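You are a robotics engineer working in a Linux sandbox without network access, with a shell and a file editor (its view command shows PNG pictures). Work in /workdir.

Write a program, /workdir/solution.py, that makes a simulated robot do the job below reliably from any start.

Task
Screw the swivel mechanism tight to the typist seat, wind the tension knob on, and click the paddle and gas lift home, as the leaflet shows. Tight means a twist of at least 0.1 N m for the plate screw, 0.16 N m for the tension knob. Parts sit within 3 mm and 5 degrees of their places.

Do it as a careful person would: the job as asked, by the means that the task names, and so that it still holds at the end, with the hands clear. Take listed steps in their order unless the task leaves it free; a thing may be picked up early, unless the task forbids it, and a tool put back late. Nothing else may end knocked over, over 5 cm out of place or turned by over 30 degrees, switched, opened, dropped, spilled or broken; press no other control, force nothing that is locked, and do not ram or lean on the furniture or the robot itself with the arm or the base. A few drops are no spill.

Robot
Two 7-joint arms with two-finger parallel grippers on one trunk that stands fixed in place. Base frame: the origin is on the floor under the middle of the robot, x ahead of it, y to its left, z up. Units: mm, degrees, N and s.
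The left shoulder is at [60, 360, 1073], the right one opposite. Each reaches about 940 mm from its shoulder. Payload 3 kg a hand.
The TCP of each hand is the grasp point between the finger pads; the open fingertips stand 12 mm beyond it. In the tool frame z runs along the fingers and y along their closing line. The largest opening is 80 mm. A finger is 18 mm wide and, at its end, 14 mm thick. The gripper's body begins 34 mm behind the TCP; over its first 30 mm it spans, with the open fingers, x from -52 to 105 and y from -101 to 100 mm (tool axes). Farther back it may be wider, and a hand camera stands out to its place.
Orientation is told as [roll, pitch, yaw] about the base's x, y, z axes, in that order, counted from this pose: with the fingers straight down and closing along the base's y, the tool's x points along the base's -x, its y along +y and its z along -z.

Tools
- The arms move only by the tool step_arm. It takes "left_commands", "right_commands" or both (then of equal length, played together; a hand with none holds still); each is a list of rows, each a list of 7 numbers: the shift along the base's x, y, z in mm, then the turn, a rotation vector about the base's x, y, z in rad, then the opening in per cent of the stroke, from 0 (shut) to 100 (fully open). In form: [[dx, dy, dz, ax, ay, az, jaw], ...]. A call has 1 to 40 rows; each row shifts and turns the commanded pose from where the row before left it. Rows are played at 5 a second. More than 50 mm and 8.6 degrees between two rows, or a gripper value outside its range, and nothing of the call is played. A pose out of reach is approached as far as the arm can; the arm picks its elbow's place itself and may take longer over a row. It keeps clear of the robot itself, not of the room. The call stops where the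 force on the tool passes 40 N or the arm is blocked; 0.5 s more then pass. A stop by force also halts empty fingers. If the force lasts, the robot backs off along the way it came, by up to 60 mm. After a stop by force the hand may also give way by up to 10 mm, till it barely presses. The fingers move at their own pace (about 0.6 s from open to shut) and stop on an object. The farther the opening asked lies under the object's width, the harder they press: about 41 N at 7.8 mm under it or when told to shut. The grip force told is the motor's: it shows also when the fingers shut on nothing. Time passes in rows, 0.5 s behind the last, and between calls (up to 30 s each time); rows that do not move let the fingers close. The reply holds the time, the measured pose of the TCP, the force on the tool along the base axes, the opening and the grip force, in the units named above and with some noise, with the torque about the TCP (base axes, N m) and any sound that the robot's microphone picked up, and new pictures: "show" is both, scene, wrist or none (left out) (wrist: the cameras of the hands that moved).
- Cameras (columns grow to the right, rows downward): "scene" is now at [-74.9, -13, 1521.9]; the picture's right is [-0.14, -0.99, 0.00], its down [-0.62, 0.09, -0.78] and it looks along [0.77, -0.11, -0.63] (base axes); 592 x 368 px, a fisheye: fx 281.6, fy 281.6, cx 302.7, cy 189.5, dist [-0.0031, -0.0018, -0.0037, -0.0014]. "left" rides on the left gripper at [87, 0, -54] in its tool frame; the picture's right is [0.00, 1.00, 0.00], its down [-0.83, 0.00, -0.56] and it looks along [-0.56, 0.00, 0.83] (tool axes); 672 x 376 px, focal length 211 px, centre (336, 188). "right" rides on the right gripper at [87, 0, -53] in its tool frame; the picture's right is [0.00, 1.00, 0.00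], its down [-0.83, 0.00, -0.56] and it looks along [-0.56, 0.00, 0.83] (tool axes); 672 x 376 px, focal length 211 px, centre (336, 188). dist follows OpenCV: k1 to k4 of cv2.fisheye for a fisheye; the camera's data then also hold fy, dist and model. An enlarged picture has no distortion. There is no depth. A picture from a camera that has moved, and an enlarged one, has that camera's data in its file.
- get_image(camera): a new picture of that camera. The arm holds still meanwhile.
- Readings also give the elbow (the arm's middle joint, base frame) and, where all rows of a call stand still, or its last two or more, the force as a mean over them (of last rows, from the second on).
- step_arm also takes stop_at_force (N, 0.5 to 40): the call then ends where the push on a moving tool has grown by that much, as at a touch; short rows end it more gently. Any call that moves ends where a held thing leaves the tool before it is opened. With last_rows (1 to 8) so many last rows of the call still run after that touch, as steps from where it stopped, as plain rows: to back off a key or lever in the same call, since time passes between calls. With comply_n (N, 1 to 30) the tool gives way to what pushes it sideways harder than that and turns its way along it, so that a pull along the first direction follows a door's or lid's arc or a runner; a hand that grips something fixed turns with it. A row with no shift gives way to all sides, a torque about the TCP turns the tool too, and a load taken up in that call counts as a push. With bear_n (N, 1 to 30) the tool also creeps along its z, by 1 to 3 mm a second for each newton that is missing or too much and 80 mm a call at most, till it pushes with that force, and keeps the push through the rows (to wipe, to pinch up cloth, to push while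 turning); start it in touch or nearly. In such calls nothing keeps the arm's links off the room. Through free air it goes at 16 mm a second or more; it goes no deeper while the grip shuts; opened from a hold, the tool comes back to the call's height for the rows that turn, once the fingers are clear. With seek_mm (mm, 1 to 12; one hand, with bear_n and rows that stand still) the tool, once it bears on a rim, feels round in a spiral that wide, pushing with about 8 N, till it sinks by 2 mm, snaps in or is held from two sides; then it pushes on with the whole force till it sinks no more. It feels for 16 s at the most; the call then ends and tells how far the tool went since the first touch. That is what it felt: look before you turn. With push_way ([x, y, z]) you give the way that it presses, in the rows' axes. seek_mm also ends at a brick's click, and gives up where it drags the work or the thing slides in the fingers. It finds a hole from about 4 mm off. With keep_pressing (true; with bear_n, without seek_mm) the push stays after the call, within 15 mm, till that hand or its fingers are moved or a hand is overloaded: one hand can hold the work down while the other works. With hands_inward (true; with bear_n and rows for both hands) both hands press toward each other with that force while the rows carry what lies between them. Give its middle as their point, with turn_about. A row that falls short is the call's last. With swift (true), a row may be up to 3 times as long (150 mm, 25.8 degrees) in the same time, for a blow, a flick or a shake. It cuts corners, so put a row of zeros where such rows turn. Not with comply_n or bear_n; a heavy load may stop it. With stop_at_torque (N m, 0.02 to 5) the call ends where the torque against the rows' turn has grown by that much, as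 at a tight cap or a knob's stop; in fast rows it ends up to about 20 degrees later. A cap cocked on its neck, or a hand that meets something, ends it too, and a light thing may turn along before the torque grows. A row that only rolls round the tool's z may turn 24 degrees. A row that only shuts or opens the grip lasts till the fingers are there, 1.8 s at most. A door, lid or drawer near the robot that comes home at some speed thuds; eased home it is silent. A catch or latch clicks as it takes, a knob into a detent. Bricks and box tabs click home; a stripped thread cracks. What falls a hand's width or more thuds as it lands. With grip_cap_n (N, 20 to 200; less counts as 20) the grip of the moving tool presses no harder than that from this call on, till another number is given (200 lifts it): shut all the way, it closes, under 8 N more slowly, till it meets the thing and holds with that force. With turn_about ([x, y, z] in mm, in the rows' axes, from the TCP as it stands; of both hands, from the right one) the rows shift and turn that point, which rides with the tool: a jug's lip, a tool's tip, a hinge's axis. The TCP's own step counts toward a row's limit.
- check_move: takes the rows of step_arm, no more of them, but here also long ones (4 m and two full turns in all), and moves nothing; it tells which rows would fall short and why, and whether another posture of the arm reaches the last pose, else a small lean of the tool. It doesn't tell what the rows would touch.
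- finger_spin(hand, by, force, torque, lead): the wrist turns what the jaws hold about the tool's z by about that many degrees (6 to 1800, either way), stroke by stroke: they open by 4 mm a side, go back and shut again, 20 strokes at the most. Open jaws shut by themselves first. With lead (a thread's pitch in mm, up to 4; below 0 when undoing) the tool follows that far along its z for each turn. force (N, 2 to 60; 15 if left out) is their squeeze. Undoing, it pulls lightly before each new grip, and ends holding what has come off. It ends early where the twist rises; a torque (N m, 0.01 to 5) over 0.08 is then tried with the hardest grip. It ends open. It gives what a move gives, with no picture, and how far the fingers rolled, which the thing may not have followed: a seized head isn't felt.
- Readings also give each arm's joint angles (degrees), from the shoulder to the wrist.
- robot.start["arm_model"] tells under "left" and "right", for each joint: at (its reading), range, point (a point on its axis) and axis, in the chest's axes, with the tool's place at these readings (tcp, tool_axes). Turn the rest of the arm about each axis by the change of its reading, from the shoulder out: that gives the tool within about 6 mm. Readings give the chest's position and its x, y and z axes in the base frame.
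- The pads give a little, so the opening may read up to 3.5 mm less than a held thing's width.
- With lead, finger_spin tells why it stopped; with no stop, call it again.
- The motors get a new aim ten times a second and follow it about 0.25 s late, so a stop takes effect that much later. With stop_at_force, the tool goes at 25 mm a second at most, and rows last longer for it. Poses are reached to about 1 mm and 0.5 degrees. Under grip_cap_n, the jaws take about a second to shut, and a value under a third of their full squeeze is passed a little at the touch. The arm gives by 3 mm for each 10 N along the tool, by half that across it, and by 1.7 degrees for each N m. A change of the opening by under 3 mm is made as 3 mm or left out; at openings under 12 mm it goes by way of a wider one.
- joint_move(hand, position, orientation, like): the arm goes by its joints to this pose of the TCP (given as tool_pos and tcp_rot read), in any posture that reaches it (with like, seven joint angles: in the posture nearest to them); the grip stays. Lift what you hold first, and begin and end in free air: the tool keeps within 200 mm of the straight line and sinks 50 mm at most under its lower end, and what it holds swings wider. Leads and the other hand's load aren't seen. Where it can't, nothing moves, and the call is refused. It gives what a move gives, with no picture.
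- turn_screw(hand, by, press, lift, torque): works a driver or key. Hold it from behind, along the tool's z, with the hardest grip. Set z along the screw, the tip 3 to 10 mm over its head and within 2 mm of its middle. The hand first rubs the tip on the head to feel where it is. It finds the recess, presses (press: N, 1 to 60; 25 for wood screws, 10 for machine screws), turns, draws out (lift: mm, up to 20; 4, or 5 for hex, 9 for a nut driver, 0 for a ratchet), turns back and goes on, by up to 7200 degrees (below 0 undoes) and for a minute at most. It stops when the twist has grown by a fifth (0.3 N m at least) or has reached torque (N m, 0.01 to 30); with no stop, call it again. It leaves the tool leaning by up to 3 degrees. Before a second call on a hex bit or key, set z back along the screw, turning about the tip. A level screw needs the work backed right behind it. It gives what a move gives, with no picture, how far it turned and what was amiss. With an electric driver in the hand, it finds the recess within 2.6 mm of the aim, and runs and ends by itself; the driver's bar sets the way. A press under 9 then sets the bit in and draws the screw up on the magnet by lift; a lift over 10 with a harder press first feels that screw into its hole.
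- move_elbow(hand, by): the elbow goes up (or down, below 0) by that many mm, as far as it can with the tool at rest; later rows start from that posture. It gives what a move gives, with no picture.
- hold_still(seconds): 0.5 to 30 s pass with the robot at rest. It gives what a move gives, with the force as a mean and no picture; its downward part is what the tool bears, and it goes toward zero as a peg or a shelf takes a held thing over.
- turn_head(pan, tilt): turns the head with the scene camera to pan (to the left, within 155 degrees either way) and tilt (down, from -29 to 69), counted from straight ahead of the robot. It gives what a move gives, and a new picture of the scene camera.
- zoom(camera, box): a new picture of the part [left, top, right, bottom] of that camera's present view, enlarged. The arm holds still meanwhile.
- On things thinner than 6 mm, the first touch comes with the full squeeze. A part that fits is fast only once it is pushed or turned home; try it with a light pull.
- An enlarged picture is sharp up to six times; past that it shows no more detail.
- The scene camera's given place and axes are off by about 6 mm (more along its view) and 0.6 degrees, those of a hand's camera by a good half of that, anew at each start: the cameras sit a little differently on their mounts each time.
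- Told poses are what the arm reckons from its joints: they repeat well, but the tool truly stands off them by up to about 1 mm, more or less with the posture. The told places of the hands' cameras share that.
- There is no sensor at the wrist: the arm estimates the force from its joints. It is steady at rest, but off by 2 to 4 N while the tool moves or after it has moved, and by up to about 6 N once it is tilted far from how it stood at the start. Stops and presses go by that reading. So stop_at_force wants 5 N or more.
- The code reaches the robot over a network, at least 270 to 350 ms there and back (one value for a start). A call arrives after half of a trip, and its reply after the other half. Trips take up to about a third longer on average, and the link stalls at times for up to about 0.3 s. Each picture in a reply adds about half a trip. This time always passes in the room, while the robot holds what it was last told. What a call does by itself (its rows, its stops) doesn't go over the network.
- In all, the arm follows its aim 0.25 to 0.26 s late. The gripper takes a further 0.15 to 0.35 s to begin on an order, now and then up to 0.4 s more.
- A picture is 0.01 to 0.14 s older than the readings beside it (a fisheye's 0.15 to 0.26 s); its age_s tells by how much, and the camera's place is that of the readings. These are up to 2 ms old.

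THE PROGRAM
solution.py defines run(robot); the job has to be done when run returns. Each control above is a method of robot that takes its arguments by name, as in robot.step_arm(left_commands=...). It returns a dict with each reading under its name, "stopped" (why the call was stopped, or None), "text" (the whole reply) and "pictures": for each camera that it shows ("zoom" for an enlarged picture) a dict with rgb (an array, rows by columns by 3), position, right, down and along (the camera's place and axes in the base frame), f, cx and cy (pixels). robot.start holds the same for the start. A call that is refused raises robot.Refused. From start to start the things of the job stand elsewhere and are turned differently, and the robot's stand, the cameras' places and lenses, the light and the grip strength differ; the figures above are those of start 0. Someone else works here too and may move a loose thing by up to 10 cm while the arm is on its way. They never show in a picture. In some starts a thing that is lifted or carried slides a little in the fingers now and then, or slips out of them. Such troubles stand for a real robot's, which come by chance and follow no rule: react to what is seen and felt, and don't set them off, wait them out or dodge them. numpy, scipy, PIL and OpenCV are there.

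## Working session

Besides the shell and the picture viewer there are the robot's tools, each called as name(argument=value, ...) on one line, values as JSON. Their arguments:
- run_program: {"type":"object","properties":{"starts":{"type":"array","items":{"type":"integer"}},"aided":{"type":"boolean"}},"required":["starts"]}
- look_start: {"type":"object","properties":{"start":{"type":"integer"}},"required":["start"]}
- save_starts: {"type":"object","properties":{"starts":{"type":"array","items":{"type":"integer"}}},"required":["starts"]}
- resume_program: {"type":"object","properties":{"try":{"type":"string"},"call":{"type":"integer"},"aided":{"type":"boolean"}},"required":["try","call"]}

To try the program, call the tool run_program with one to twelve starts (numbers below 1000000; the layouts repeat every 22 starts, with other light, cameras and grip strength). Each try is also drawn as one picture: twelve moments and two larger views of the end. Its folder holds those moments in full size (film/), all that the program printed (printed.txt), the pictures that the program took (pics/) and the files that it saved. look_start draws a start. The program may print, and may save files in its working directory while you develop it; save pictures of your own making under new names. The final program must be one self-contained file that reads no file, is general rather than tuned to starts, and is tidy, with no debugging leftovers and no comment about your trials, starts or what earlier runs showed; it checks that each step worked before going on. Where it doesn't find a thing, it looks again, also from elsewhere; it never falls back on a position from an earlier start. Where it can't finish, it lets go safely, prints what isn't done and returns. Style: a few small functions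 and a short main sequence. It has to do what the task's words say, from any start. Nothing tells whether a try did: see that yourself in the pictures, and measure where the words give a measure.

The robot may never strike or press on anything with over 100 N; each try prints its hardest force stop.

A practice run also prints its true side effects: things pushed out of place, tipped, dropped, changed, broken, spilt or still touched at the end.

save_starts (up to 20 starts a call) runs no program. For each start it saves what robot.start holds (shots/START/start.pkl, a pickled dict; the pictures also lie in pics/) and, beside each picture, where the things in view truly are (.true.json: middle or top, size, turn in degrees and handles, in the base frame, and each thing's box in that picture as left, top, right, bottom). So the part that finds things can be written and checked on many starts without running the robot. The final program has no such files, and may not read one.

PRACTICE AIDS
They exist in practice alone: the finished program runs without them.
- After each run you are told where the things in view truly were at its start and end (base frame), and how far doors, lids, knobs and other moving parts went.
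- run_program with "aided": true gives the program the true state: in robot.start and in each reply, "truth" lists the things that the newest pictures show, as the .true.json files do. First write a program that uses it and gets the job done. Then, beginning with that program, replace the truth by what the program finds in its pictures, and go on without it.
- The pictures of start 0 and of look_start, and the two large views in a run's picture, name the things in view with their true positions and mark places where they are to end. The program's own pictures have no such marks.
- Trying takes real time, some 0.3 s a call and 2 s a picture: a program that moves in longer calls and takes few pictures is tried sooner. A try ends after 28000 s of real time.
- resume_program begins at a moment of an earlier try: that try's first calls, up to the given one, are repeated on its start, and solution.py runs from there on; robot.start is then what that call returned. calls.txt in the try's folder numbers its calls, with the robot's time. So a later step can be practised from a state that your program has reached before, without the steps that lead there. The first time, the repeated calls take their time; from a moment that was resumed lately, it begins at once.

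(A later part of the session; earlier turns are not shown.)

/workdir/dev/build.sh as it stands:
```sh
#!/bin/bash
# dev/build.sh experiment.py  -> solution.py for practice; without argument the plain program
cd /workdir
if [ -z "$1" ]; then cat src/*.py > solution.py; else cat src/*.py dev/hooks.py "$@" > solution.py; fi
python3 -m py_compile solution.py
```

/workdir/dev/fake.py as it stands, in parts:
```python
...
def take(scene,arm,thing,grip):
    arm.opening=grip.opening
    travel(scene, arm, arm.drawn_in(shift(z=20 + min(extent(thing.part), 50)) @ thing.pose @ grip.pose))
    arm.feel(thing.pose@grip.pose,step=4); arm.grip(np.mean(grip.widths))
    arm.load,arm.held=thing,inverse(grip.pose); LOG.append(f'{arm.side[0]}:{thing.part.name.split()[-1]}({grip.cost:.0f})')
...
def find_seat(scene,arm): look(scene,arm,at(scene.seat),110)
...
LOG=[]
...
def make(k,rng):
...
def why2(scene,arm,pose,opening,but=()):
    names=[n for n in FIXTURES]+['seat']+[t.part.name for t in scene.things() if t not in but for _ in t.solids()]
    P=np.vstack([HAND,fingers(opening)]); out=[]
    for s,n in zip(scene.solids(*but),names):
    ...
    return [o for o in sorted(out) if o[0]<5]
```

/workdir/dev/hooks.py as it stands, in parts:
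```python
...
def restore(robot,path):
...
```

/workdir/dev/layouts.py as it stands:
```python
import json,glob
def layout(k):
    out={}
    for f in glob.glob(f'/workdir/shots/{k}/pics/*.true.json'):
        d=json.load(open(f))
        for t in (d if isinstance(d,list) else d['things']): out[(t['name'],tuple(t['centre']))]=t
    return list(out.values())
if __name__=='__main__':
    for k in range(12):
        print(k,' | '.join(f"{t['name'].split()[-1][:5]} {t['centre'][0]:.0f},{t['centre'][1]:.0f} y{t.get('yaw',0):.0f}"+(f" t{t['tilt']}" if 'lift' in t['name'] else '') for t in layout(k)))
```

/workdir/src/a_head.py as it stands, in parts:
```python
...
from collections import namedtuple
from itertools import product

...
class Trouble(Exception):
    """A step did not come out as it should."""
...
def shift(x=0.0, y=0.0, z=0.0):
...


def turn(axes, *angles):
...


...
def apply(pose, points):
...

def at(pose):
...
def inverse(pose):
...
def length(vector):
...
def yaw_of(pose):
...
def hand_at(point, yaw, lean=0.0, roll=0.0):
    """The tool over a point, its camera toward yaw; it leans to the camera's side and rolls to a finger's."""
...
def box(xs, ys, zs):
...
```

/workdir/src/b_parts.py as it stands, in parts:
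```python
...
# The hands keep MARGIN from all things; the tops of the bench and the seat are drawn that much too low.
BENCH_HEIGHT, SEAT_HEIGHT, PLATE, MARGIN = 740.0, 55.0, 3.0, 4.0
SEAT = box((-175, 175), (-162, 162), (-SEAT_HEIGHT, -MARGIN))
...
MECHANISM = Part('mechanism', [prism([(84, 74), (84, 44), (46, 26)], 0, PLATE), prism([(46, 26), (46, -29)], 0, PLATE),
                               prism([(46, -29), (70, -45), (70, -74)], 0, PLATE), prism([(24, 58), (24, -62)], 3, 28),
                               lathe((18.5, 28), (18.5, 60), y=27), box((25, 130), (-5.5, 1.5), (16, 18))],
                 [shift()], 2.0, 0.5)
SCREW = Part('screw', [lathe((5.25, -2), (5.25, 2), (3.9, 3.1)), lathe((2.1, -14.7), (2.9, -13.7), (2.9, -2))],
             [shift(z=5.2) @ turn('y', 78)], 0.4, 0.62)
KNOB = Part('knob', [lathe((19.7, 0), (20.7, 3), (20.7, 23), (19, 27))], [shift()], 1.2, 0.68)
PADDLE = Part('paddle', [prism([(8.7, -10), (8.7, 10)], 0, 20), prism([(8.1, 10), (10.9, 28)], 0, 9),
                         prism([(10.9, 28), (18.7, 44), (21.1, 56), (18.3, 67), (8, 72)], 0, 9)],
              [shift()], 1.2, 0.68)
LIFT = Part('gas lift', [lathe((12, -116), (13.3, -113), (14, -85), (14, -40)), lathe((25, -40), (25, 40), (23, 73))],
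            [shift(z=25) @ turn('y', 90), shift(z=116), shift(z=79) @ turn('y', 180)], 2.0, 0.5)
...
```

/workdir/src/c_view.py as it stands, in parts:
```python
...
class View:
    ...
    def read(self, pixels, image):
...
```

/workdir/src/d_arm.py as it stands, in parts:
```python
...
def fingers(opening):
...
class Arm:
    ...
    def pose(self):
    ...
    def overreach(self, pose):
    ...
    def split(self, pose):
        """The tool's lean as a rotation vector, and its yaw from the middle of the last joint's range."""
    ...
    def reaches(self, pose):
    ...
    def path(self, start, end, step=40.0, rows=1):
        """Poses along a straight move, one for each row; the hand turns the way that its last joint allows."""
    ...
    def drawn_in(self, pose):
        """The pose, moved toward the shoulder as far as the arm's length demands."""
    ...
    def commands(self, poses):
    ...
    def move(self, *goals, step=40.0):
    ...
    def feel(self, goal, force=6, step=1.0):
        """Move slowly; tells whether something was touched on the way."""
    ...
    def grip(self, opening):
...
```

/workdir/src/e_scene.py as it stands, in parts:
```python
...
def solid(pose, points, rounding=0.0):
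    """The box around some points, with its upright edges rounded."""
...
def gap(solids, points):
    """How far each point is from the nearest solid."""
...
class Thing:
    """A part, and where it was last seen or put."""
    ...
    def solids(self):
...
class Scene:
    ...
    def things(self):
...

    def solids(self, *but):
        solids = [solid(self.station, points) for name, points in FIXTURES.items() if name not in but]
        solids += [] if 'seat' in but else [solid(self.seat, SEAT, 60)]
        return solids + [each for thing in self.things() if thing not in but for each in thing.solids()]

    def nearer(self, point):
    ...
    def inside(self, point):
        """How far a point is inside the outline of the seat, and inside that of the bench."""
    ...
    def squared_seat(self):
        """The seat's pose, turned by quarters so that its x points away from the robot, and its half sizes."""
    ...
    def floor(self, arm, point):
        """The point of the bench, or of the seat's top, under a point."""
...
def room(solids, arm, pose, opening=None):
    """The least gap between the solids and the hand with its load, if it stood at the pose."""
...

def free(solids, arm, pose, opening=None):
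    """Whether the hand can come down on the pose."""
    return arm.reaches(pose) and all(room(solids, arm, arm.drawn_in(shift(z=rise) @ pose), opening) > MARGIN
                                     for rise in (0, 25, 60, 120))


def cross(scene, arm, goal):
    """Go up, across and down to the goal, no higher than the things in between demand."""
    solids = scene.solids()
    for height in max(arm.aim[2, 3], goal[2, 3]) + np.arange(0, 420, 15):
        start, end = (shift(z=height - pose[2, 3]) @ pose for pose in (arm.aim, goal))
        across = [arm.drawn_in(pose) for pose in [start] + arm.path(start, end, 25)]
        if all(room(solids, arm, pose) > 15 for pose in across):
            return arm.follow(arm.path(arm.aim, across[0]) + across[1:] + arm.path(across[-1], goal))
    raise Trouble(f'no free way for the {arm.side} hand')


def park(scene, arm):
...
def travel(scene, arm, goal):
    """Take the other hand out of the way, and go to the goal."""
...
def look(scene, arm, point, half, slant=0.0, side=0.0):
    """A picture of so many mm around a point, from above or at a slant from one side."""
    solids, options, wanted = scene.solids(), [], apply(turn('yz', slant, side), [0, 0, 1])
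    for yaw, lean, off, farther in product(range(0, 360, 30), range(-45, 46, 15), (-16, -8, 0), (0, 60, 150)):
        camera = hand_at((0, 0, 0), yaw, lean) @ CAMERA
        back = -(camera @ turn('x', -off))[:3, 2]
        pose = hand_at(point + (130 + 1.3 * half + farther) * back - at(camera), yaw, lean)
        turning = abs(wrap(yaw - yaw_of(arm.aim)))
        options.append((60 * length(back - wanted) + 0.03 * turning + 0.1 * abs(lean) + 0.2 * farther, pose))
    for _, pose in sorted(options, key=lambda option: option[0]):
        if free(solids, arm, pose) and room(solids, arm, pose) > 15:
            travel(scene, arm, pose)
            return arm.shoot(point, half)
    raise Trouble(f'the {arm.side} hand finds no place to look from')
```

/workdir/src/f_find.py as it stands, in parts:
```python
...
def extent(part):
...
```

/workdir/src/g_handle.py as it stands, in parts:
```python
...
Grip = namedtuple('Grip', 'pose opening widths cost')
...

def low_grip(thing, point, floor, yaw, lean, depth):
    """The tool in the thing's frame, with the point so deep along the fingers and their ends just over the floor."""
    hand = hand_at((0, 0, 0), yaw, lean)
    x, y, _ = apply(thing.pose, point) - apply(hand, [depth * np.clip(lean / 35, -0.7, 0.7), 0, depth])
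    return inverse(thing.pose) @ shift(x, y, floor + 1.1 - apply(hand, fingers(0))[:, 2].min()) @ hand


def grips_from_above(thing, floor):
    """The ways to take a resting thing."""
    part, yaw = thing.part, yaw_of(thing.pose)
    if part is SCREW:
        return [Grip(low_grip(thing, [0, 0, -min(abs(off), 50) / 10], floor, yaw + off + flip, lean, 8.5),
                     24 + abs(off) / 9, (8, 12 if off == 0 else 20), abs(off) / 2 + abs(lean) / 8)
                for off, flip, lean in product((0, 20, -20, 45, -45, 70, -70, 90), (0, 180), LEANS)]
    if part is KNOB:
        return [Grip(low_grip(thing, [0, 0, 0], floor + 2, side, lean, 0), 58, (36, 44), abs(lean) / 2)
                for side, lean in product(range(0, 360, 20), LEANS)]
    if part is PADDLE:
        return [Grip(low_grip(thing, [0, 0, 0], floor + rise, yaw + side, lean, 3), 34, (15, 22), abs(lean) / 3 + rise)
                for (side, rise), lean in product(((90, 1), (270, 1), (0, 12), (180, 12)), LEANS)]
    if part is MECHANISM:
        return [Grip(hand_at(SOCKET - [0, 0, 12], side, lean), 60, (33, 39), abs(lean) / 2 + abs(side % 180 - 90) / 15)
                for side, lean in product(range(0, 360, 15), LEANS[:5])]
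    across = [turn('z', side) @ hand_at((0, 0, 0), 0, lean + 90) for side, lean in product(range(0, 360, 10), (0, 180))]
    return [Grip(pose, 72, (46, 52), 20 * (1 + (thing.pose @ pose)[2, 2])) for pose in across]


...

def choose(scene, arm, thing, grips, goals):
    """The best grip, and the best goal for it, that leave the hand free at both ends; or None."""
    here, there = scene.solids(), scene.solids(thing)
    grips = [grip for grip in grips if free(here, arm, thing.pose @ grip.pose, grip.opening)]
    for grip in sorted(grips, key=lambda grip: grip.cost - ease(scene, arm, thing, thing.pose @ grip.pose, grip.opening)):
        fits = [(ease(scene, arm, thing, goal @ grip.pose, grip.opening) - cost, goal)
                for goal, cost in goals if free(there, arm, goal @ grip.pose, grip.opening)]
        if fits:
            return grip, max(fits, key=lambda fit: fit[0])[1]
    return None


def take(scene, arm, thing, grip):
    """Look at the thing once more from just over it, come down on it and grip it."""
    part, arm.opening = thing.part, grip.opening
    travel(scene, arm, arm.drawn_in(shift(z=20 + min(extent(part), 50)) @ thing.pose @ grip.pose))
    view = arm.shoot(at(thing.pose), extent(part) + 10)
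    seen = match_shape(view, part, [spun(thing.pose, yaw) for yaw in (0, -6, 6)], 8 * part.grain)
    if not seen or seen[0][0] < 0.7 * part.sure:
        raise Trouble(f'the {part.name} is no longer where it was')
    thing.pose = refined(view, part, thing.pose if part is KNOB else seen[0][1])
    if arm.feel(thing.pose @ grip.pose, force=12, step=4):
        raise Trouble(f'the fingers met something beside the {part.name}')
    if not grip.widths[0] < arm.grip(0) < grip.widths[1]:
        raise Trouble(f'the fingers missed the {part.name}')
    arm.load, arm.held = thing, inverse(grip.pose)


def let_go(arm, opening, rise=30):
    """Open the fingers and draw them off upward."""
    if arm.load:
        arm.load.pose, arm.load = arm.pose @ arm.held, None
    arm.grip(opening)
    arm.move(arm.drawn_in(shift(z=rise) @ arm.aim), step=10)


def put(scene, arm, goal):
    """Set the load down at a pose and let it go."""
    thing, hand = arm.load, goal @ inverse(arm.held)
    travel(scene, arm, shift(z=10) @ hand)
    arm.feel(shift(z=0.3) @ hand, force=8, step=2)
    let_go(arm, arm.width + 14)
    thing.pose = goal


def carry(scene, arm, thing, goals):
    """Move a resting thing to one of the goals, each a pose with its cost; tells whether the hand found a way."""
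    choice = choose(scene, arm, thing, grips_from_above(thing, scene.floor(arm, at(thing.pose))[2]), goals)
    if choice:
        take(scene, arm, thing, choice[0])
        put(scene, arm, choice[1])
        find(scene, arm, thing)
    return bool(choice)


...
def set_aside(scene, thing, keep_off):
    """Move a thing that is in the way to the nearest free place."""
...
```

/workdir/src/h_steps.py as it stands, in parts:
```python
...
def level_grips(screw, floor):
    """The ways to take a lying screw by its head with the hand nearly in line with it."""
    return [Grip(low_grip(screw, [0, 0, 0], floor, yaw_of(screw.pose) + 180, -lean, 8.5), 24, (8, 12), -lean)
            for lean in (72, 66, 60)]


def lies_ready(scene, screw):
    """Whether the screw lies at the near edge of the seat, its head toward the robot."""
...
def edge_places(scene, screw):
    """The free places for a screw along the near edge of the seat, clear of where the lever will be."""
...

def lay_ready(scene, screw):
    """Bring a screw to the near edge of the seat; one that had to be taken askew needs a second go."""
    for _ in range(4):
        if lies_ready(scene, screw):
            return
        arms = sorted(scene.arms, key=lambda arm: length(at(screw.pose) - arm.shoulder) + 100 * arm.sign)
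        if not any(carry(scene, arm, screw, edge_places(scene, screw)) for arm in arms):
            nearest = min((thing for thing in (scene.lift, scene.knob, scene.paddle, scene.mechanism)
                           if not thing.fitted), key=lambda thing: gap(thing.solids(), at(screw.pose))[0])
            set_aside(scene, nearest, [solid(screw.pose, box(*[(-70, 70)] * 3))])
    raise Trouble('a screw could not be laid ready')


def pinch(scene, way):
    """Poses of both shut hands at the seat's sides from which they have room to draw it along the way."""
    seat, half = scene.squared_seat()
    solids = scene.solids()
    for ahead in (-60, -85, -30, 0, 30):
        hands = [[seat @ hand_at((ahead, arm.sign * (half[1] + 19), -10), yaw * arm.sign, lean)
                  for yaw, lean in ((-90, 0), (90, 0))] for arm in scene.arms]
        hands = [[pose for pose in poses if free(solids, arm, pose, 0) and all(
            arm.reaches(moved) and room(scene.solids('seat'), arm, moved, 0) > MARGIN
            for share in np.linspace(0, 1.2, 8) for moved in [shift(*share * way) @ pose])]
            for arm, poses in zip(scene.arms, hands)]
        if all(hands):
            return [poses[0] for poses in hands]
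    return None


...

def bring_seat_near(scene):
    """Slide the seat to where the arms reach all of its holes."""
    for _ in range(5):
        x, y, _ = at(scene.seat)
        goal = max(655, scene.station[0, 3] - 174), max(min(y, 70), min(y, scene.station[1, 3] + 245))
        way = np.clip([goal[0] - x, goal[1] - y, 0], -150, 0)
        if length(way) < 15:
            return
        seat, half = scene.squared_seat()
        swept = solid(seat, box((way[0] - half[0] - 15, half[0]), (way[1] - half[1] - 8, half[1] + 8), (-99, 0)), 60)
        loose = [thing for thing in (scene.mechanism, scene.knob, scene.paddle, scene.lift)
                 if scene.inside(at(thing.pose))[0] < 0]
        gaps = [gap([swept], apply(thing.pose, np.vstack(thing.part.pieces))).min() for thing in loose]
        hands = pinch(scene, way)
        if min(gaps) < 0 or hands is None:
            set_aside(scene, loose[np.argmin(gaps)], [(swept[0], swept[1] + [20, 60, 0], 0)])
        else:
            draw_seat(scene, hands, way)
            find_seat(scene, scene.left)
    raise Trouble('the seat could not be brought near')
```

```bash
cd /workdir && python3 - <<'E'
p='/workdir/src/g_handle.py'; s=open(p).read()
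a=s.index('def low_grip'); b=s.index('    if part is KNOB')
s=s[:a]+'''def low_grip(thing, point, floor, depth, yaw, lean, roll=0):
    """The tool in the thing's frame, with the point so deep along the fingers and their ends just over the floor."""
    hand = hand_at((0, 0, 0), yaw, lean, roll)
    x, y, _ = apply(thing.pose, point) - apply(hand, [depth * np.clip(lean / 35, -0.7, 0.7), 0, depth])
    clear = 1.1 - abs(roll) / 6
    return inverse(thing.pose) @ shift(x, y, floor + clear - apply(hand, fingers(20))[:, 2].min()) @ hand


def grips_from_above(thing, floor):
    """The ways to take a resting thing; a screw in a tight place may have to be taken askew."""
    part, yaw = thing.part, yaw_of(thing.pose)
    if part is SCREW:
        return [Grip(low_grip(thing, [0, 0, -min(abs(off), 50) / 12], floor, 8.5, yaw + off + flip, lean, roll),
                     22 + abs(off) / 12, (8, 20), abs(off) / 2 + abs(lean) / 8 + roll ** 2 / 2)
                for off, flip, lean, roll in product(range(-80, 91, 10), (0, 180), range(-40, 41, 5), (0, 5, -5, 8, -8))]
'''+s[b:]
s=s.replace("floor + 2, side, lean, 0)","floor + 2, 0, side, lean)").replace("floor + rise, yaw + side, lean, 3)","floor + rise, 3, yaw + side, lean)")
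s=s.replace("""    grips = [grip for grip in grips if free(here, arm, thing.pose @ grip.pose, grip.opening)]
""","""    grips = sorted(grips, key=lambda grip: grip.cost)
    grips = islice((grip for grip in grips if free(here, arm, thing.pose @ grip.pose, grip.opening)), 40)
""")
open(p,'w').write(s)
p='/workdir/src/h_steps.py'; s=open(p).read()
s=s.replace("floor, yaw_of(screw.pose) + 180, -lean, 8.5), 24","floor, 8.5, yaw_of(screw.pose) + 180, -lean), 22")
open(p,'w').write(s)
p='/workdir/src/a_head.py'; s=open(p).read()
s=s.replace("import product","import islice, product")
open(p,'w').write(s)
E
cat > /tmp/v.py <<'E'
exec(open('/workdir/dev/fake.py').read())
rng=np.random.default_rng(0)
for k,i in ((2,2),(4,3),(8,1),(5,1),(6,2),(5,3)):
  out=[]
  for rep in range(6):
    scene=make(k,rng); a=scene.right; S=scene.solids(scene.lift,*scene.screws); s=scene.screws[i]
    g=next((g for g in sorted(grips_from_above(s,740),key=lambda g:g.cost) if free(S,a,s.pose@g.pose,g.opening)),None)
    out.append(None if g is None else (round(g.cost),*Rotation.from_matrix((s.pose@g.pose@turn('x',180))[:3,:3]).as_euler('ZYX',degrees=True).round().astype(int).tolist()))
  print(k,out)
E
time python3 /tmp/v.py
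```

```text
2 [(22, 16, -40, 5), None, None, None, None, (37, 13, -35, 5)]
4 [None, None, None, None, None, None]
8 [None, None, None, None, (37, -177, 35, -5), None]
5 [None, (41, -178, 10, 0), (26, 1, -10, 0), None, None, (2, -166, 20, 0)]
6 [(35, -100, 0, 0), (36, -96, 5, 0), (18, 145, 5, -5), (28, -90, 20, 0), (30, -101, 0, 0), (15, -95, 0, 0)]
5 [(22, 174, 20, 0), (8, -22, -25, 0), (19, -31, -35, 0), (32, 175, 20, 0), (28, 176, 25, 0), (2, 155, 15, 0)]
real	1m3.734s
user	0m59.092s
sys	0m0.245s
```

```bash
cd /workdir && cat > /tmp/v.py <<'E'
exec(open('/workdir/dev/fake.py').read())
from multiprocessing import Pool
rng=np.random.default_rng(0)
scene=make(8,rng); a=scene.right; S=scene.solids(scene.lift,'seat',*scene.screws)
def f(xy):
    s=Thing(SCREW,scene.station@shift(*xy)@SCREW.rests[0]); n=m=0
    for yaw,lean in product(range(0,360,10),range(-45,41,5)):
        p=s.pose@low_grip(s,[0,0,0],a.bench,8.5,yaw,lean)
        if not a.reaches(p) or room(S,a,p,26)<4: continue
        n+=all(room(S,a,shift(z=r)@p,26)>4 for r in (25,60,120))
        m+=all(room(S,a,q,26)>4 for q in (p@shift(z=-20),p@shift(z=-45),*(shift(z=r)@p@shift(z=-45) for r in (30,60,120))))
    return f'{n}/{m}'
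X=(-50,-56,-62,-70,-80,-105,-125,-140,-148); Y=(60,40,20,0,-20,-40,-60,-80,-100,-130)
with Pool(8) as P: R=P.map(f,[(x,y) for x in X for y in Y])
print('     ',*[f'{y:>8}' for y in Y])
for i,x in enumerate(X): print(f'{x:5}',*[f'{r:>8}' for r in R[i*len(Y):(i+1)*len(Y)]])
E
nproc; time OMP_NUM_THREADS=1 python3 /tmp/v.py
```

```text
2
            60       40       20        0      -20      -40      -60      -80     -100     -130
  -50    25/25      0/0      0/0      0/0      0/0      0/0      0/0      0/0      0/0      0/0
  -56    47/46      7/7      0/0      0/0      0/0      5/5      1/1      1/1      1/1    12/12
  -62    57/56    18/18      0/0      0/0      1/1      9/9      4/3      0/0      3/3    25/25
  -70    31/30    16/16      7/6      0/0      3/2    13/13      9/7      6/6    12/11    35/35
  -80    23/21    19/18      2/3      3/6    10/10    16/16    11/11      9/9    17/17    58/55
 -105      0/0      0/0      0/0      0/0    12/12    40/40    42/41    50/46    59/55  109/105
 -125      0/0      0/0      0/0      0/0    31/29    83/79    82/79    91/86    99/95  133/129
 -140      1/0      0/0      0/0      0/0    47/44    63/59    35/32    35/32    73/68  149/135
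 -148      5/5      0/0      0/0     10/6    50/47    12/12      2/2      2/2      2/2  199/180
real	0m32.334s
user	0m55.806s
sys	0m0.318s
```

```bash
cd /workdir && sed -i 's/MARGIN = 740.0, 55.0, 3.0, 4.0/MARGIN = 740.0, 55.0, 3.0, 2.0/' src/b_parts.py && cat > /tmp/v.py <<'E'
exec(open('/workdir/dev/fake.py').read())
from multiprocessing import Pool
rng=np.random.default_rng(0)
scene=make(8,rng); a=scene.right; S=scene.solids(scene.lift,'seat',*scene.screws); S2=scene.solids(scene.lift,'seat','bench',*scene.screws)
def f(xy):
    s=Thing(SCREW,scene.station@shift(*xy)@SCREW.rests[0]); n=0; best=(-9,0,0)
    for yaw,lean in product(range(0,360,10),range(-45,41,5)):
        p=s.pose@low_grip(s,[0,0,0],a.bench,8.5,yaw,lean)
        if not a.reaches(p) or room(S,a,p,26)<0: continue
        r=min(room(S2,a,shift(z=r)@p,26) for r in (0,12,25,40,60,90,120)); n+=r>2; best=max(best,(round(float(r),1),yaw,lean))
    return f'{n}:{best}'.replace(' ','')
X=(-52,-56,-62,-70,-80); Y=(20,10,0,-10,-20,-80)
with Pool(2) as P: R=P.map(f,[(x,y) for x in X for y in Y])
print('     ',*[f'{y:>18}' for y in Y])
for i,x in enumerate(X): print(f'{x:5}',*[f'{r:>18}' for r in R[i*len(Y):(i+1)*len(Y)]])
for yaw,lean in ((180,20),(180,25),(180,30),(165,25),(195,25)):
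    s=Thing(SCREW,scene.station@shift(-62,0)@SCREW.rests[0]);p=s.pose@low_grip(s,[0,0,0],a.bench,8.5,yaw,lean); print(yaw,lean,why2(scene,a,p,26,[scene.lift,*scene.screws]),why2(scene,a,shift(z=25)@p,26,[scene.lift,*scene.screws]))
E
time OMP_NUM_THREADS=1 python3 /tmp/v.py
```

```text
                      20                 10                  0                -10                -20                -80
  -52         0:(-9,0,0)     0:(1.0,180,25)    0:(-2.8,180,35)     0:(1.0,180,25)    0:(-2.8,180,35)    0:(0.1,350,-45)
  -56    0:(-0.1,190,25)     0:(1.0,180,25)     0:(0.2,190,35)     0:(1.6,180,35)      0:(1.4,0,-45)    1:(4.1,350,-45)
  -62     0:(2.0,160,20)     1:(4.5,190,35)     0:(0.4,190,30)     1:(7.3,180,35)    1:(4.0,350,-45)    4:(3.5,350,-45)
  -70    18:(8.9,150,30)    11:(8.3,190,35)    4:(2.5,320,-35)    5:(10.0,180,35)    9:(7.0,340,-30)    10:(10.8,0,-40)
  -80    14:(5.2,170,20)    21:(8.0,150,25)    16:(6.4,170,20)   18:(7.4,330,-30)   22:(9.9,340,-25)    18:(7.1,210,35)
180 20 [(0.9, 'seat', [20, 102, -45]), (1.5, 'way bar', [-52, 0, -82]), (3.1, 'bench', [9, -27, 12]), (4.0, 'rack', [-52, -17, -45])] [(-1.0, 'way bar', [-52, 0, -45])]
180 25 [(0.6, 'seat', [20, 102, -45]), (3.1, 'bench', [9, -27, 12]), (3.6, 'strip', [95, 13, -48]), (4.7, 'way bar', [-52, 0, -63])] [(-4.0, 'way bar', [-52, 0, -45])]
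180 30 [(0.0, 'strip', [95, 13, -48]), (0.3, 'seat', [20, 102, -45]), (3.1, 'bench', [9, -27, 12])] [(0.6, 'way bar', [-52, 0, -45])]
165 25 [(-2.1, 'seat', [20, 102, -45]), (3.1, 'bench', [9, -27, 12]), (3.6, 'strip', [95, -13, -48]), (4.7, 'way bar', [-52, 0, -63])] [(1.7, 'way bar', [-52, 0, -45])]
195 25 [(-1.4, 'block', [107, -13, -68]), (0.1, 'rack', [-18, -94, -34]), (3.1, 'bench', [9, -27, 12]), (4.7, 'way bar', [-52, -17, -63])] [(1.7, 'way bar', [-52, 0, -45])]
real	0m9.539s
user	0m15.779s
sys	0m0.154s
```

```bash
cd /workdir && python3 - <<'E'
p='/workdir/src/g_handle.py'; s=open(p).read()
s=s.replace("yaw, lean, roll=0):","yaw, lean):").replace("hand = hand_at((0, 0, 0), yaw, lean, roll)","hand = hand_at((0, 0, 0), yaw, lean)").replace("""    clear = 1.1 - abs(roll) / 6
""","").replace("floor + clear - apply(hand, fingers(20))","floor + 1.1 - apply(hand, fingers(0))")
s=s.replace("flip, lean, roll),","flip, lean),").replace(" + roll ** 2 / 2)",")").replace("for off, flip, lean, roll in product(range(-80, 91, 10), (0, 180), range(-40, 41, 5), (0, 5, -5, 8, -8))]","for off, flip, lean in product(range(-85, 91, 5), (0, 180), range(-45, 41, 5))]")
s=s.replace("""    return min(room(around, arm, pose, opening), 15) - max(abs(arm.split(pose)[1]) - 60, 0) / 20 \\
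        - max(arm.overreach(pose) + 30, 0) / 5""","""    return -max(15 - room(around, arm, pose, opening), 0) ** 2 / 8 - max(abs(arm.split(pose)[1]) - 60, 0) / 20 \\
        - max(arm.overreach(pose) + 30, 0) / 5""")
s=s.replace("def choose(scene, arm, thing, grips, goals):","def choose(scene, arm, thing, grips, goals, *but):").replace("here, there = scene.solids(), scene.solids(thing)","here, there = scene.solids(*but), scene.solids(thing)")
s=s.replace("travel(scene, arm, arm.drawn_in(shift(z=20 + min(extent(part), 50)) @ thing.pose @ grip.pose))","travel(scene, arm, backed(thing.pose @ grip.pose))")
s=s.replace("""    arm.load, arm.held = thing, inverse(grip.pose)

""","""    arm.load, arm.held = thing, inverse(grip.pose)

""")
s=s.replace('''def let_go(arm, opening, rise=30):
    """Open the fingers and draw them off upward."""''','''def let_go(arm, opening):
    """Open the fingers and draw them back."""''').replace("arm.move(arm.drawn_in(shift(z=rise) @ arm.aim), step=10)","arm.move(backed(arm.aim), step=10)")
s=s.replace("""    travel(scene, arm, shift(z=10) @ hand)
    arm.feel(shift(z=0.3) @ hand, force=8, step=2)""","""    travel(scene, arm, shift(z=6) @ backed(hand))
    arm.feel(shift(z=6) @ hand, force=8, step=5) or arm.feel(shift(z=0.3) @ hand, force=8, step=2)""")
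s=s.replace("""        take(scene, arm, thing, choice[0])
""","""        take(scene, arm, thing, choice[0])
        arm.move(shift(z=4) @ arm.aim, shift(z=4) @ backed(arm.aim), step=8)
""")
open(p,'w').write(s)

p='/workdir/src/e_scene.py'; s=open(p).read()
a=s.index('def free('); b=s.index('def cross(')
s=s[:a]+'''def backed(pose, distance=45):
    return pose @ shift(z=-distance)


def free(solids, arm, pose, opening=None):
    """Whether the hand can come down behind the pose and go into it along its fingers."""
    way = chain((backed(pose, distance) for distance in (0, 15, 30, 45)),
                (arm.drawn_in(shift(z=rise) @ backed(pose)) for rise in (25, 60, 120)))
    return arm.reaches(pose) and all(room(solids, arm, each, opening) > MARGIN for each in way)


'''+s[b:]
s=s.replace("if free(solids, arm, pose) and room(solids, arm, pose) > 15:","if arm.reaches(pose) and all(room(solids, arm, shift(z=rise) @ pose) > 15 for rise in (0, 40, 80, 130)):")
open(p,'w').write(s)

p='/workdir/src/a_head.py'; s=open(p).read()
s=s.replace("import islice","import chain, islice")
open(p,'w').write(s)

p='/workdir/src/h_steps.py'; s=open(p).read()
a=s.index('def lay_ready'); b=s.index('def pinch')
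lay='''def make_room(scene, screw):
    """Move what keeps the hand from a screw: a loose part, or else the seat."""
    arm = scene.nearer(at(screw.pose))
    grips = grips_from_above(screw, scene.floor(arm, at(screw.pose))[2])
    for thing in scene.loose():
        if gap(thing.solids(), at(screw.pose)) < 130 and choose(scene, arm, screw, grips, edge_places(scene, screw), thing):
            return set_aside(scene, thing, [solid(screw.pose, box(*[(-70, 70)] * 3))])
    seat, half = scene.squared_seat()
    spot = apply(inverse(seat), at(screw.pose))[:2]
    away = -np.sign(spot) * (abs(spot) - half == max(abs(spot) - half))
    slide_seat(scene, at(seat)[:2] + 30 * away)


def lay_ready(scene, screw):
    """Bring a screw to the near edge of the seat; one that had to be taken askew needs a second go."""
    for _ in range(6):
        if lies_ready(scene, screw):
            return
        arms = sorted(scene.arms, key=lambda arm: length(at(screw.pose) - arm.shoulder) + 100 * arm.sign)
        if not any(carry(scene, arm, screw, edge_places(scene, screw)) for arm in arms):
            make_room(scene, screw)
    raise Trouble('a screw could not be laid ready')


'''
s=s[:a]+s[b:]
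a=s.index('def bring_seat_near')
s=s[:a]+'''def slide_seat(scene, goal):
    """Slide the seat's middle to a place; parts that are in the way are set aside."""
    for _ in range(6):
        way = np.r_[goal - at(scene.seat)[:2], 0]
        if length(way) < 12:
            return
        seat, half = scene.squared_seat()
        swept = solid(seat, np.r_[box(*np.c_[-half - 6, half + 6], (-99, 0)), box(*np.c_[-half, half], (0,)) + way], 60)
        gaps = {thing: gap([swept], apply(thing.pose, np.vstack(thing.part.pieces))).min() for thing in scene.loose()}
        hands = pinch(scene, way)
        if hands and min(gaps.values(), default=1) > 0:
            draw_seat(scene, hands, way)
            find_seat(scene, scene.nearer(at(scene.seat)))
        elif gaps:
            set_aside(scene, min(gaps, key=gaps.get), [(swept[0], swept[1] + [20, 50, 0], 0)])
    raise Trouble('the seat could not be moved')


'''+lay+'''def bring_seat_near(scene):
    """Slide the seat to where the arms reach all of its holes."""
    (x, y), (rack_x, rack_y) = at(scene.seat)[:2], at(scene.station)[:2]
    slide_seat(scene, np.minimum((x, y), (max(655, rack_x - 174), max(70, rack_y + 245))))
'''
s=s.replace("""    solids = scene.solids()
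    for ahead in""","""    solids = scene.solids('seat')
    for ahead in""").replace("room(scene.solids('seat'), arm, moved, 0)","room(solids, arm, moved, 0)")
open(p,'w').write(s)

p='/workdir/src/e_scene.py'; s=open(p).read()
s=s.replace('''    def solids(self, *but):''','''    def loose(self):
        """The larger parts that still lie on the bench."""
        return [thing for thing in self.things()
                if thing.part in (MECHANISM, KNOB, PADDLE, LIFT) and self.inside(at(thing.pose))[0] < 0]

    def solids(self, *but):''')
open(p,'w').write(s)
p='/workdir/dev/fake.py'; s=open(p).read()
s=s.replace("arm.drawn_in(shift(z=20 + min(extent(thing.part), 50)) @ thing.pose @ grip.pose)","backed(thing.pose @ grip.pose)")
s+='''
_draw=draw_seat
def draw_seat(scene,hands,way): LOG.append(f'seat{way[:2].round()}'); _draw(scene,hands,way)
'''
open(p,'w').write(s)
E
cat > /tmp/v.py <<'E'
exec(open('/workdir/dev/fake.py').read())
from multiprocessing import Pool
def f(k):
    rng=np.random.default_rng(k); LOG.clear(); t=time.time()
    scene=make(k%12,rng)
    try:
        for s in scene.screws: lay_ready(scene,s)
        bring_seat_near(scene)
    except Trouble as e: LOG.append('FAIL '+str(e))
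    return f'{k%12} {time.time()-t:.0f}s '+' '.join(LOG)+f' {at(scene.seat)[:2].round()}'
with Pool(2) as P:
    for r in P.imap(f,range(12)): print(r)
E
time OMP_NUM_THREADS=1 python3 /tmp/v.py
```

```text
0 4s r:screw(0) r:screw(33) r:screw(0) r:screw(1) seat[-100.    0.] [691. -90.]
1 2s r:screw(41) seat[-54.   0.] [660. -17.]
2 6s r:screw(0) r:screw(29) seat[ 0. 30.] r:screw(19) seat[-52.   0.] [660.  -5.]
3 2s r:screw(0) r:screw(0) r:screw(1) seat[-113.    0.] [666. -82.]
4 5s r:screw(3) r:screw(2) r:screw(8) r:screw(12) seat[-63.   0.] [661.  70.]
5 10s r:screw(29) r:screw(36) FAIL no free place for the gas lift [731.   9.]
6 4s r:screw(0) r:screw(0) r:screw(26) r:screw(1) seat[-109.    0.] [666.  83.]
7 5s r:screw(20) r:screw(21) r:screw(42) seat[-83.   0.] [ 663. -136.]
8 6s r:screw(2) r:screw(41) r:screw(22) r:screw(14) seat[-85.   0.] [664.  69.]
9 3s r:screw(1) r:screw(10) r:screw(0) r:screw(2) seat[-97. -47.] [665.  88.]
10 4s r:screw(18) r:screw(9) r:screw(8) r:screw(2) seat[-57. -59.] [661.  88.]
11 3s r:screw(0) r:screw(0) r:screw(8) seat[-103.    0.] [665.  -1.]
real	0m29.228s
user	0m47.754s
sys	0m0.251s
```

```bash
cd /workdir && cat > /tmp/x.py <<'E'
def run(robot):
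    scene=restore(robot,'/workdir/runs/023_start5/ck_survey.pkl'); L,R=scene.arms
    park(scene,R)
    out=open('cm.txt','w')
    def ok(a,g):
        up=shift(z=100)@backed(g); P=a.path(a.aim,up,150,6)
        P=[P[int(k)] for k in np.unique(np.linspace(0,len(P)-1,14).round())]+[backed(g),g]
        r=robot.check_move(**a.commands(P)); print(a.side,at(g),r['text'],{k:v for k,v in r.items() if k not in('text','pictures')},file=out); return r
    for y in (-200,0,150):
        for yaw in (-30,0,30,60):
            for lean in (-72,-60):
                print(y,yaw,lean,file=out); ok(R,hand_at((520,y,808),yaw,lean))
    for p in ((616,-335,870),(682,0,980)):
        for yaw,lean in ((0,-90),(180,90),(240,90),(270,90),(-45,-90),(60,-90)):
            print(p,yaw,lean,file=out); ok(R,hand_at(p,yaw,lean))
    print(scene.left.readings['arm_model']['right'])
E
dev/build.sh /tmp/x.py
```

```text
(no output)
```

resume_program(try="023_start5", call=113)

```text
start 5: the program ran to its end; ended at 318 s after 37 calls; force stops 0; side effects: none; picture: runs/026_start5/film.png
truly, at the start (base frame, mm): typist seat middle [731.0, 9.0, 767.0], turned -90.0 degrees; swivel mechanism middle [675.0, 309.0, 770.0], turned 88.0 degrees; plate screw middle [533.0, -99.0, 744.0], turned -14.0 degrees; plate screw middle [550.0, -60.0, 744.0], turned 91.0 degrees; plate screw middle [648.0, -421.0, 744.0], turned -150.0 degrees; plate screw middle [726.0, -280.0, 744.0], turned 167.0 degrees; tension knob middle [801.0, 301.0, 754.0], turned -42.0 degrees; lever paddle middle [885.0, 331.0, 750.0], turned -180.0 degrees; short gas lift middle [547.0, -404.0, 765.0], turned 89.0 degrees; electric cross screwdriver middle [805.0, -263.0, 899.0], turned -90.0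 degrees; way bar (green end pushed in: it drives in; red: o middle [800.0, -263.0, 848.0], slid to 5.0 (shut -5.0, open 5.0); cross screwdriver middle [805.0, -348.0, 841.0], turned -90.0 degrees; electric cross screwdriver shaft middle [806.0, -263.0, 795.0], turned to -0.0 degrees (shut 0.0, open 360.0)
truly, at the end (base frame, mm): typist seat middle [731.0, 9.0, 767.0], turned -90.0 degrees; swivel mechanism middle [675.0, 309.0, 770.0], turned 88.0 degrees; plate screw middle [533.0, -99.0, 744.0], turned -14.0 degrees; plate screw middle [550.0, -60.0, 744.0], turned 91.0 degrees; tension knob middle [801.0, 301.0, 754.0], turned -42.0 degrees; lever paddle middle [885.0, 331.0, 750.0], turned -180.0 degrees; short gas lift middle [547.0, -404.0, 765.0], turned 89.0 degrees
truly, parts that move: way bar (green end pushed in: it drives in; red: o slides from -5 (shut) to 5 (open) mm: 5 at the start, 5 to 5 on the way, 5 at the end; electric cross screwdriver shaft turns from 0 (shut) to 360 (open) degrees: -0 at the start, -0 to -0 on the way, -0 at the end
{'at': [6.59, -8.57, 5.05, 135.66, 0.96, 52.8, 11.03], 'range': [[-164.0, 164.0], [-99.0, 99.0], [-164.0, 164.0], [6.0, 174.0], [-164.0, 164.0], [-33.0, 179.0], [-209.0, 119.0]], 'point': [[60.0, -360.0, 0.0], [60.0, -360.0, 0.0], [13.2, -365.4, 312.5], [93.1, -348.9, 324.7], [442.3, -279.6, 158.8], [442.3, -279.6, 158.8], [528.8, -262.7, 51.9]], 'axis': [[0.0, 0.0, 1.0], [-0.1147, 0.9934, 0.0], [-0.148, -0.0171, 0.9888], [-0.2007, 0.9796, -0.0131], [0.7828, 0.1523, -0.6034], [-0.1908, 0.9816, 0.0002], [0.0014, 0.0005, -1.0]], 'slides': [False, False, False, False, False, False, False], 'tcp': [529.0, -262.7, -48.1], 'tool_axes': [[-1.0, 0.0004, -0.0014], [0.0004, 1.0, 0.0005], [0.0014, 0.0005, -1.0]]}
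```

```bash
cd /workdir && head -c 1500 runs/026_start5/cm.txt; echo; grep -v '^right' runs/026_start5/cm.txt | cut -c1-170 | sed 's/ {.*//' | head -120 | tail -100 | cut -c1-150 | head -30
```

```text
-200 -30 -72
right [ 520. -200.  808.] every row is in reach {'stopped': None, 'every row is in reach': ''}
-200 -30 -60
right [ 520. -200.  808.] every row is in reach {'stopped': None, 'every row is in reach': ''}
-200 0 -72
right [ 520. -200.  808.] every row is in reach {'stopped': None, 'every row is in reach': ''}
-200 0 -60
right [ 520. -200.  808.] every row is in reach {'stopped': None, 'every row is in reach': ''}
-200 30 -72
right [ 520. -200.  808.] right hand would fall short: row 11, 12, 13, 14, 15, 16 (row 11: joint 4, 7 at its end (1 is at the shoulder); short by 18.0 mm and 12.0 degrees; another posture of the arm reaches the last pose) {'stopped': None, 'right hand would fall short': 'row 11, 12, 13, 14, 15, 16 (row 11: joint 4, 7 at its end (1 is at the shoulder); short by 18.0 mm and 12.0 degrees; another posture of the arm reaches the last pose)'}
-200 30 -60
right [ 520. -200.  808.] right hand would fall short: row 12, 13, 14, 15, 16 (row 12: joint 4, 6 at its end (1 is at the shoulder); short by 9.0 mm and 5.0 degrees; another posture of the arm reaches the last pose) {'stopped': None, 'right hand would fall short': 'row 12, 13, 14, 15, 16 (row 12: joint 4, 6 at its end (1 is at the shoulder); short by 9.0 mm and 5.0 degrees; another posture of the arm reaches the last pose)'}
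-200 60 -72
right [ 520. -200.  808.] every row is in reach {'stopped': None, 'every row is in reach': ''}
-200 60 -60
right [ 520. -200.  808.] every row is in reach {'stopped':
-200 -30 -72
-200 -30 -60
-200 0 -72
-200 0 -60
-200 30 -72
-200 30 -60
-200 60 -72
-200 60 -60
0 -30 -72
0 -30 -60
0 0 -72
0 0 -60
0 30 -72
0 30 -60
0 60 -72
0 60 -60
150 -30 -72
150 -30 -60
150 0 -72
150 0 -60
150 30 -72
150 30 -60
150 60 -72
150 60 -60
(616, -335, 870) 0 -90
(616, -335, 870) 180 90
(616, -335, 870) 240 90
(616, -335, 870) 270 90
(616, -335, 870) -45 -90
(616, -335, 870) 60 -90
```

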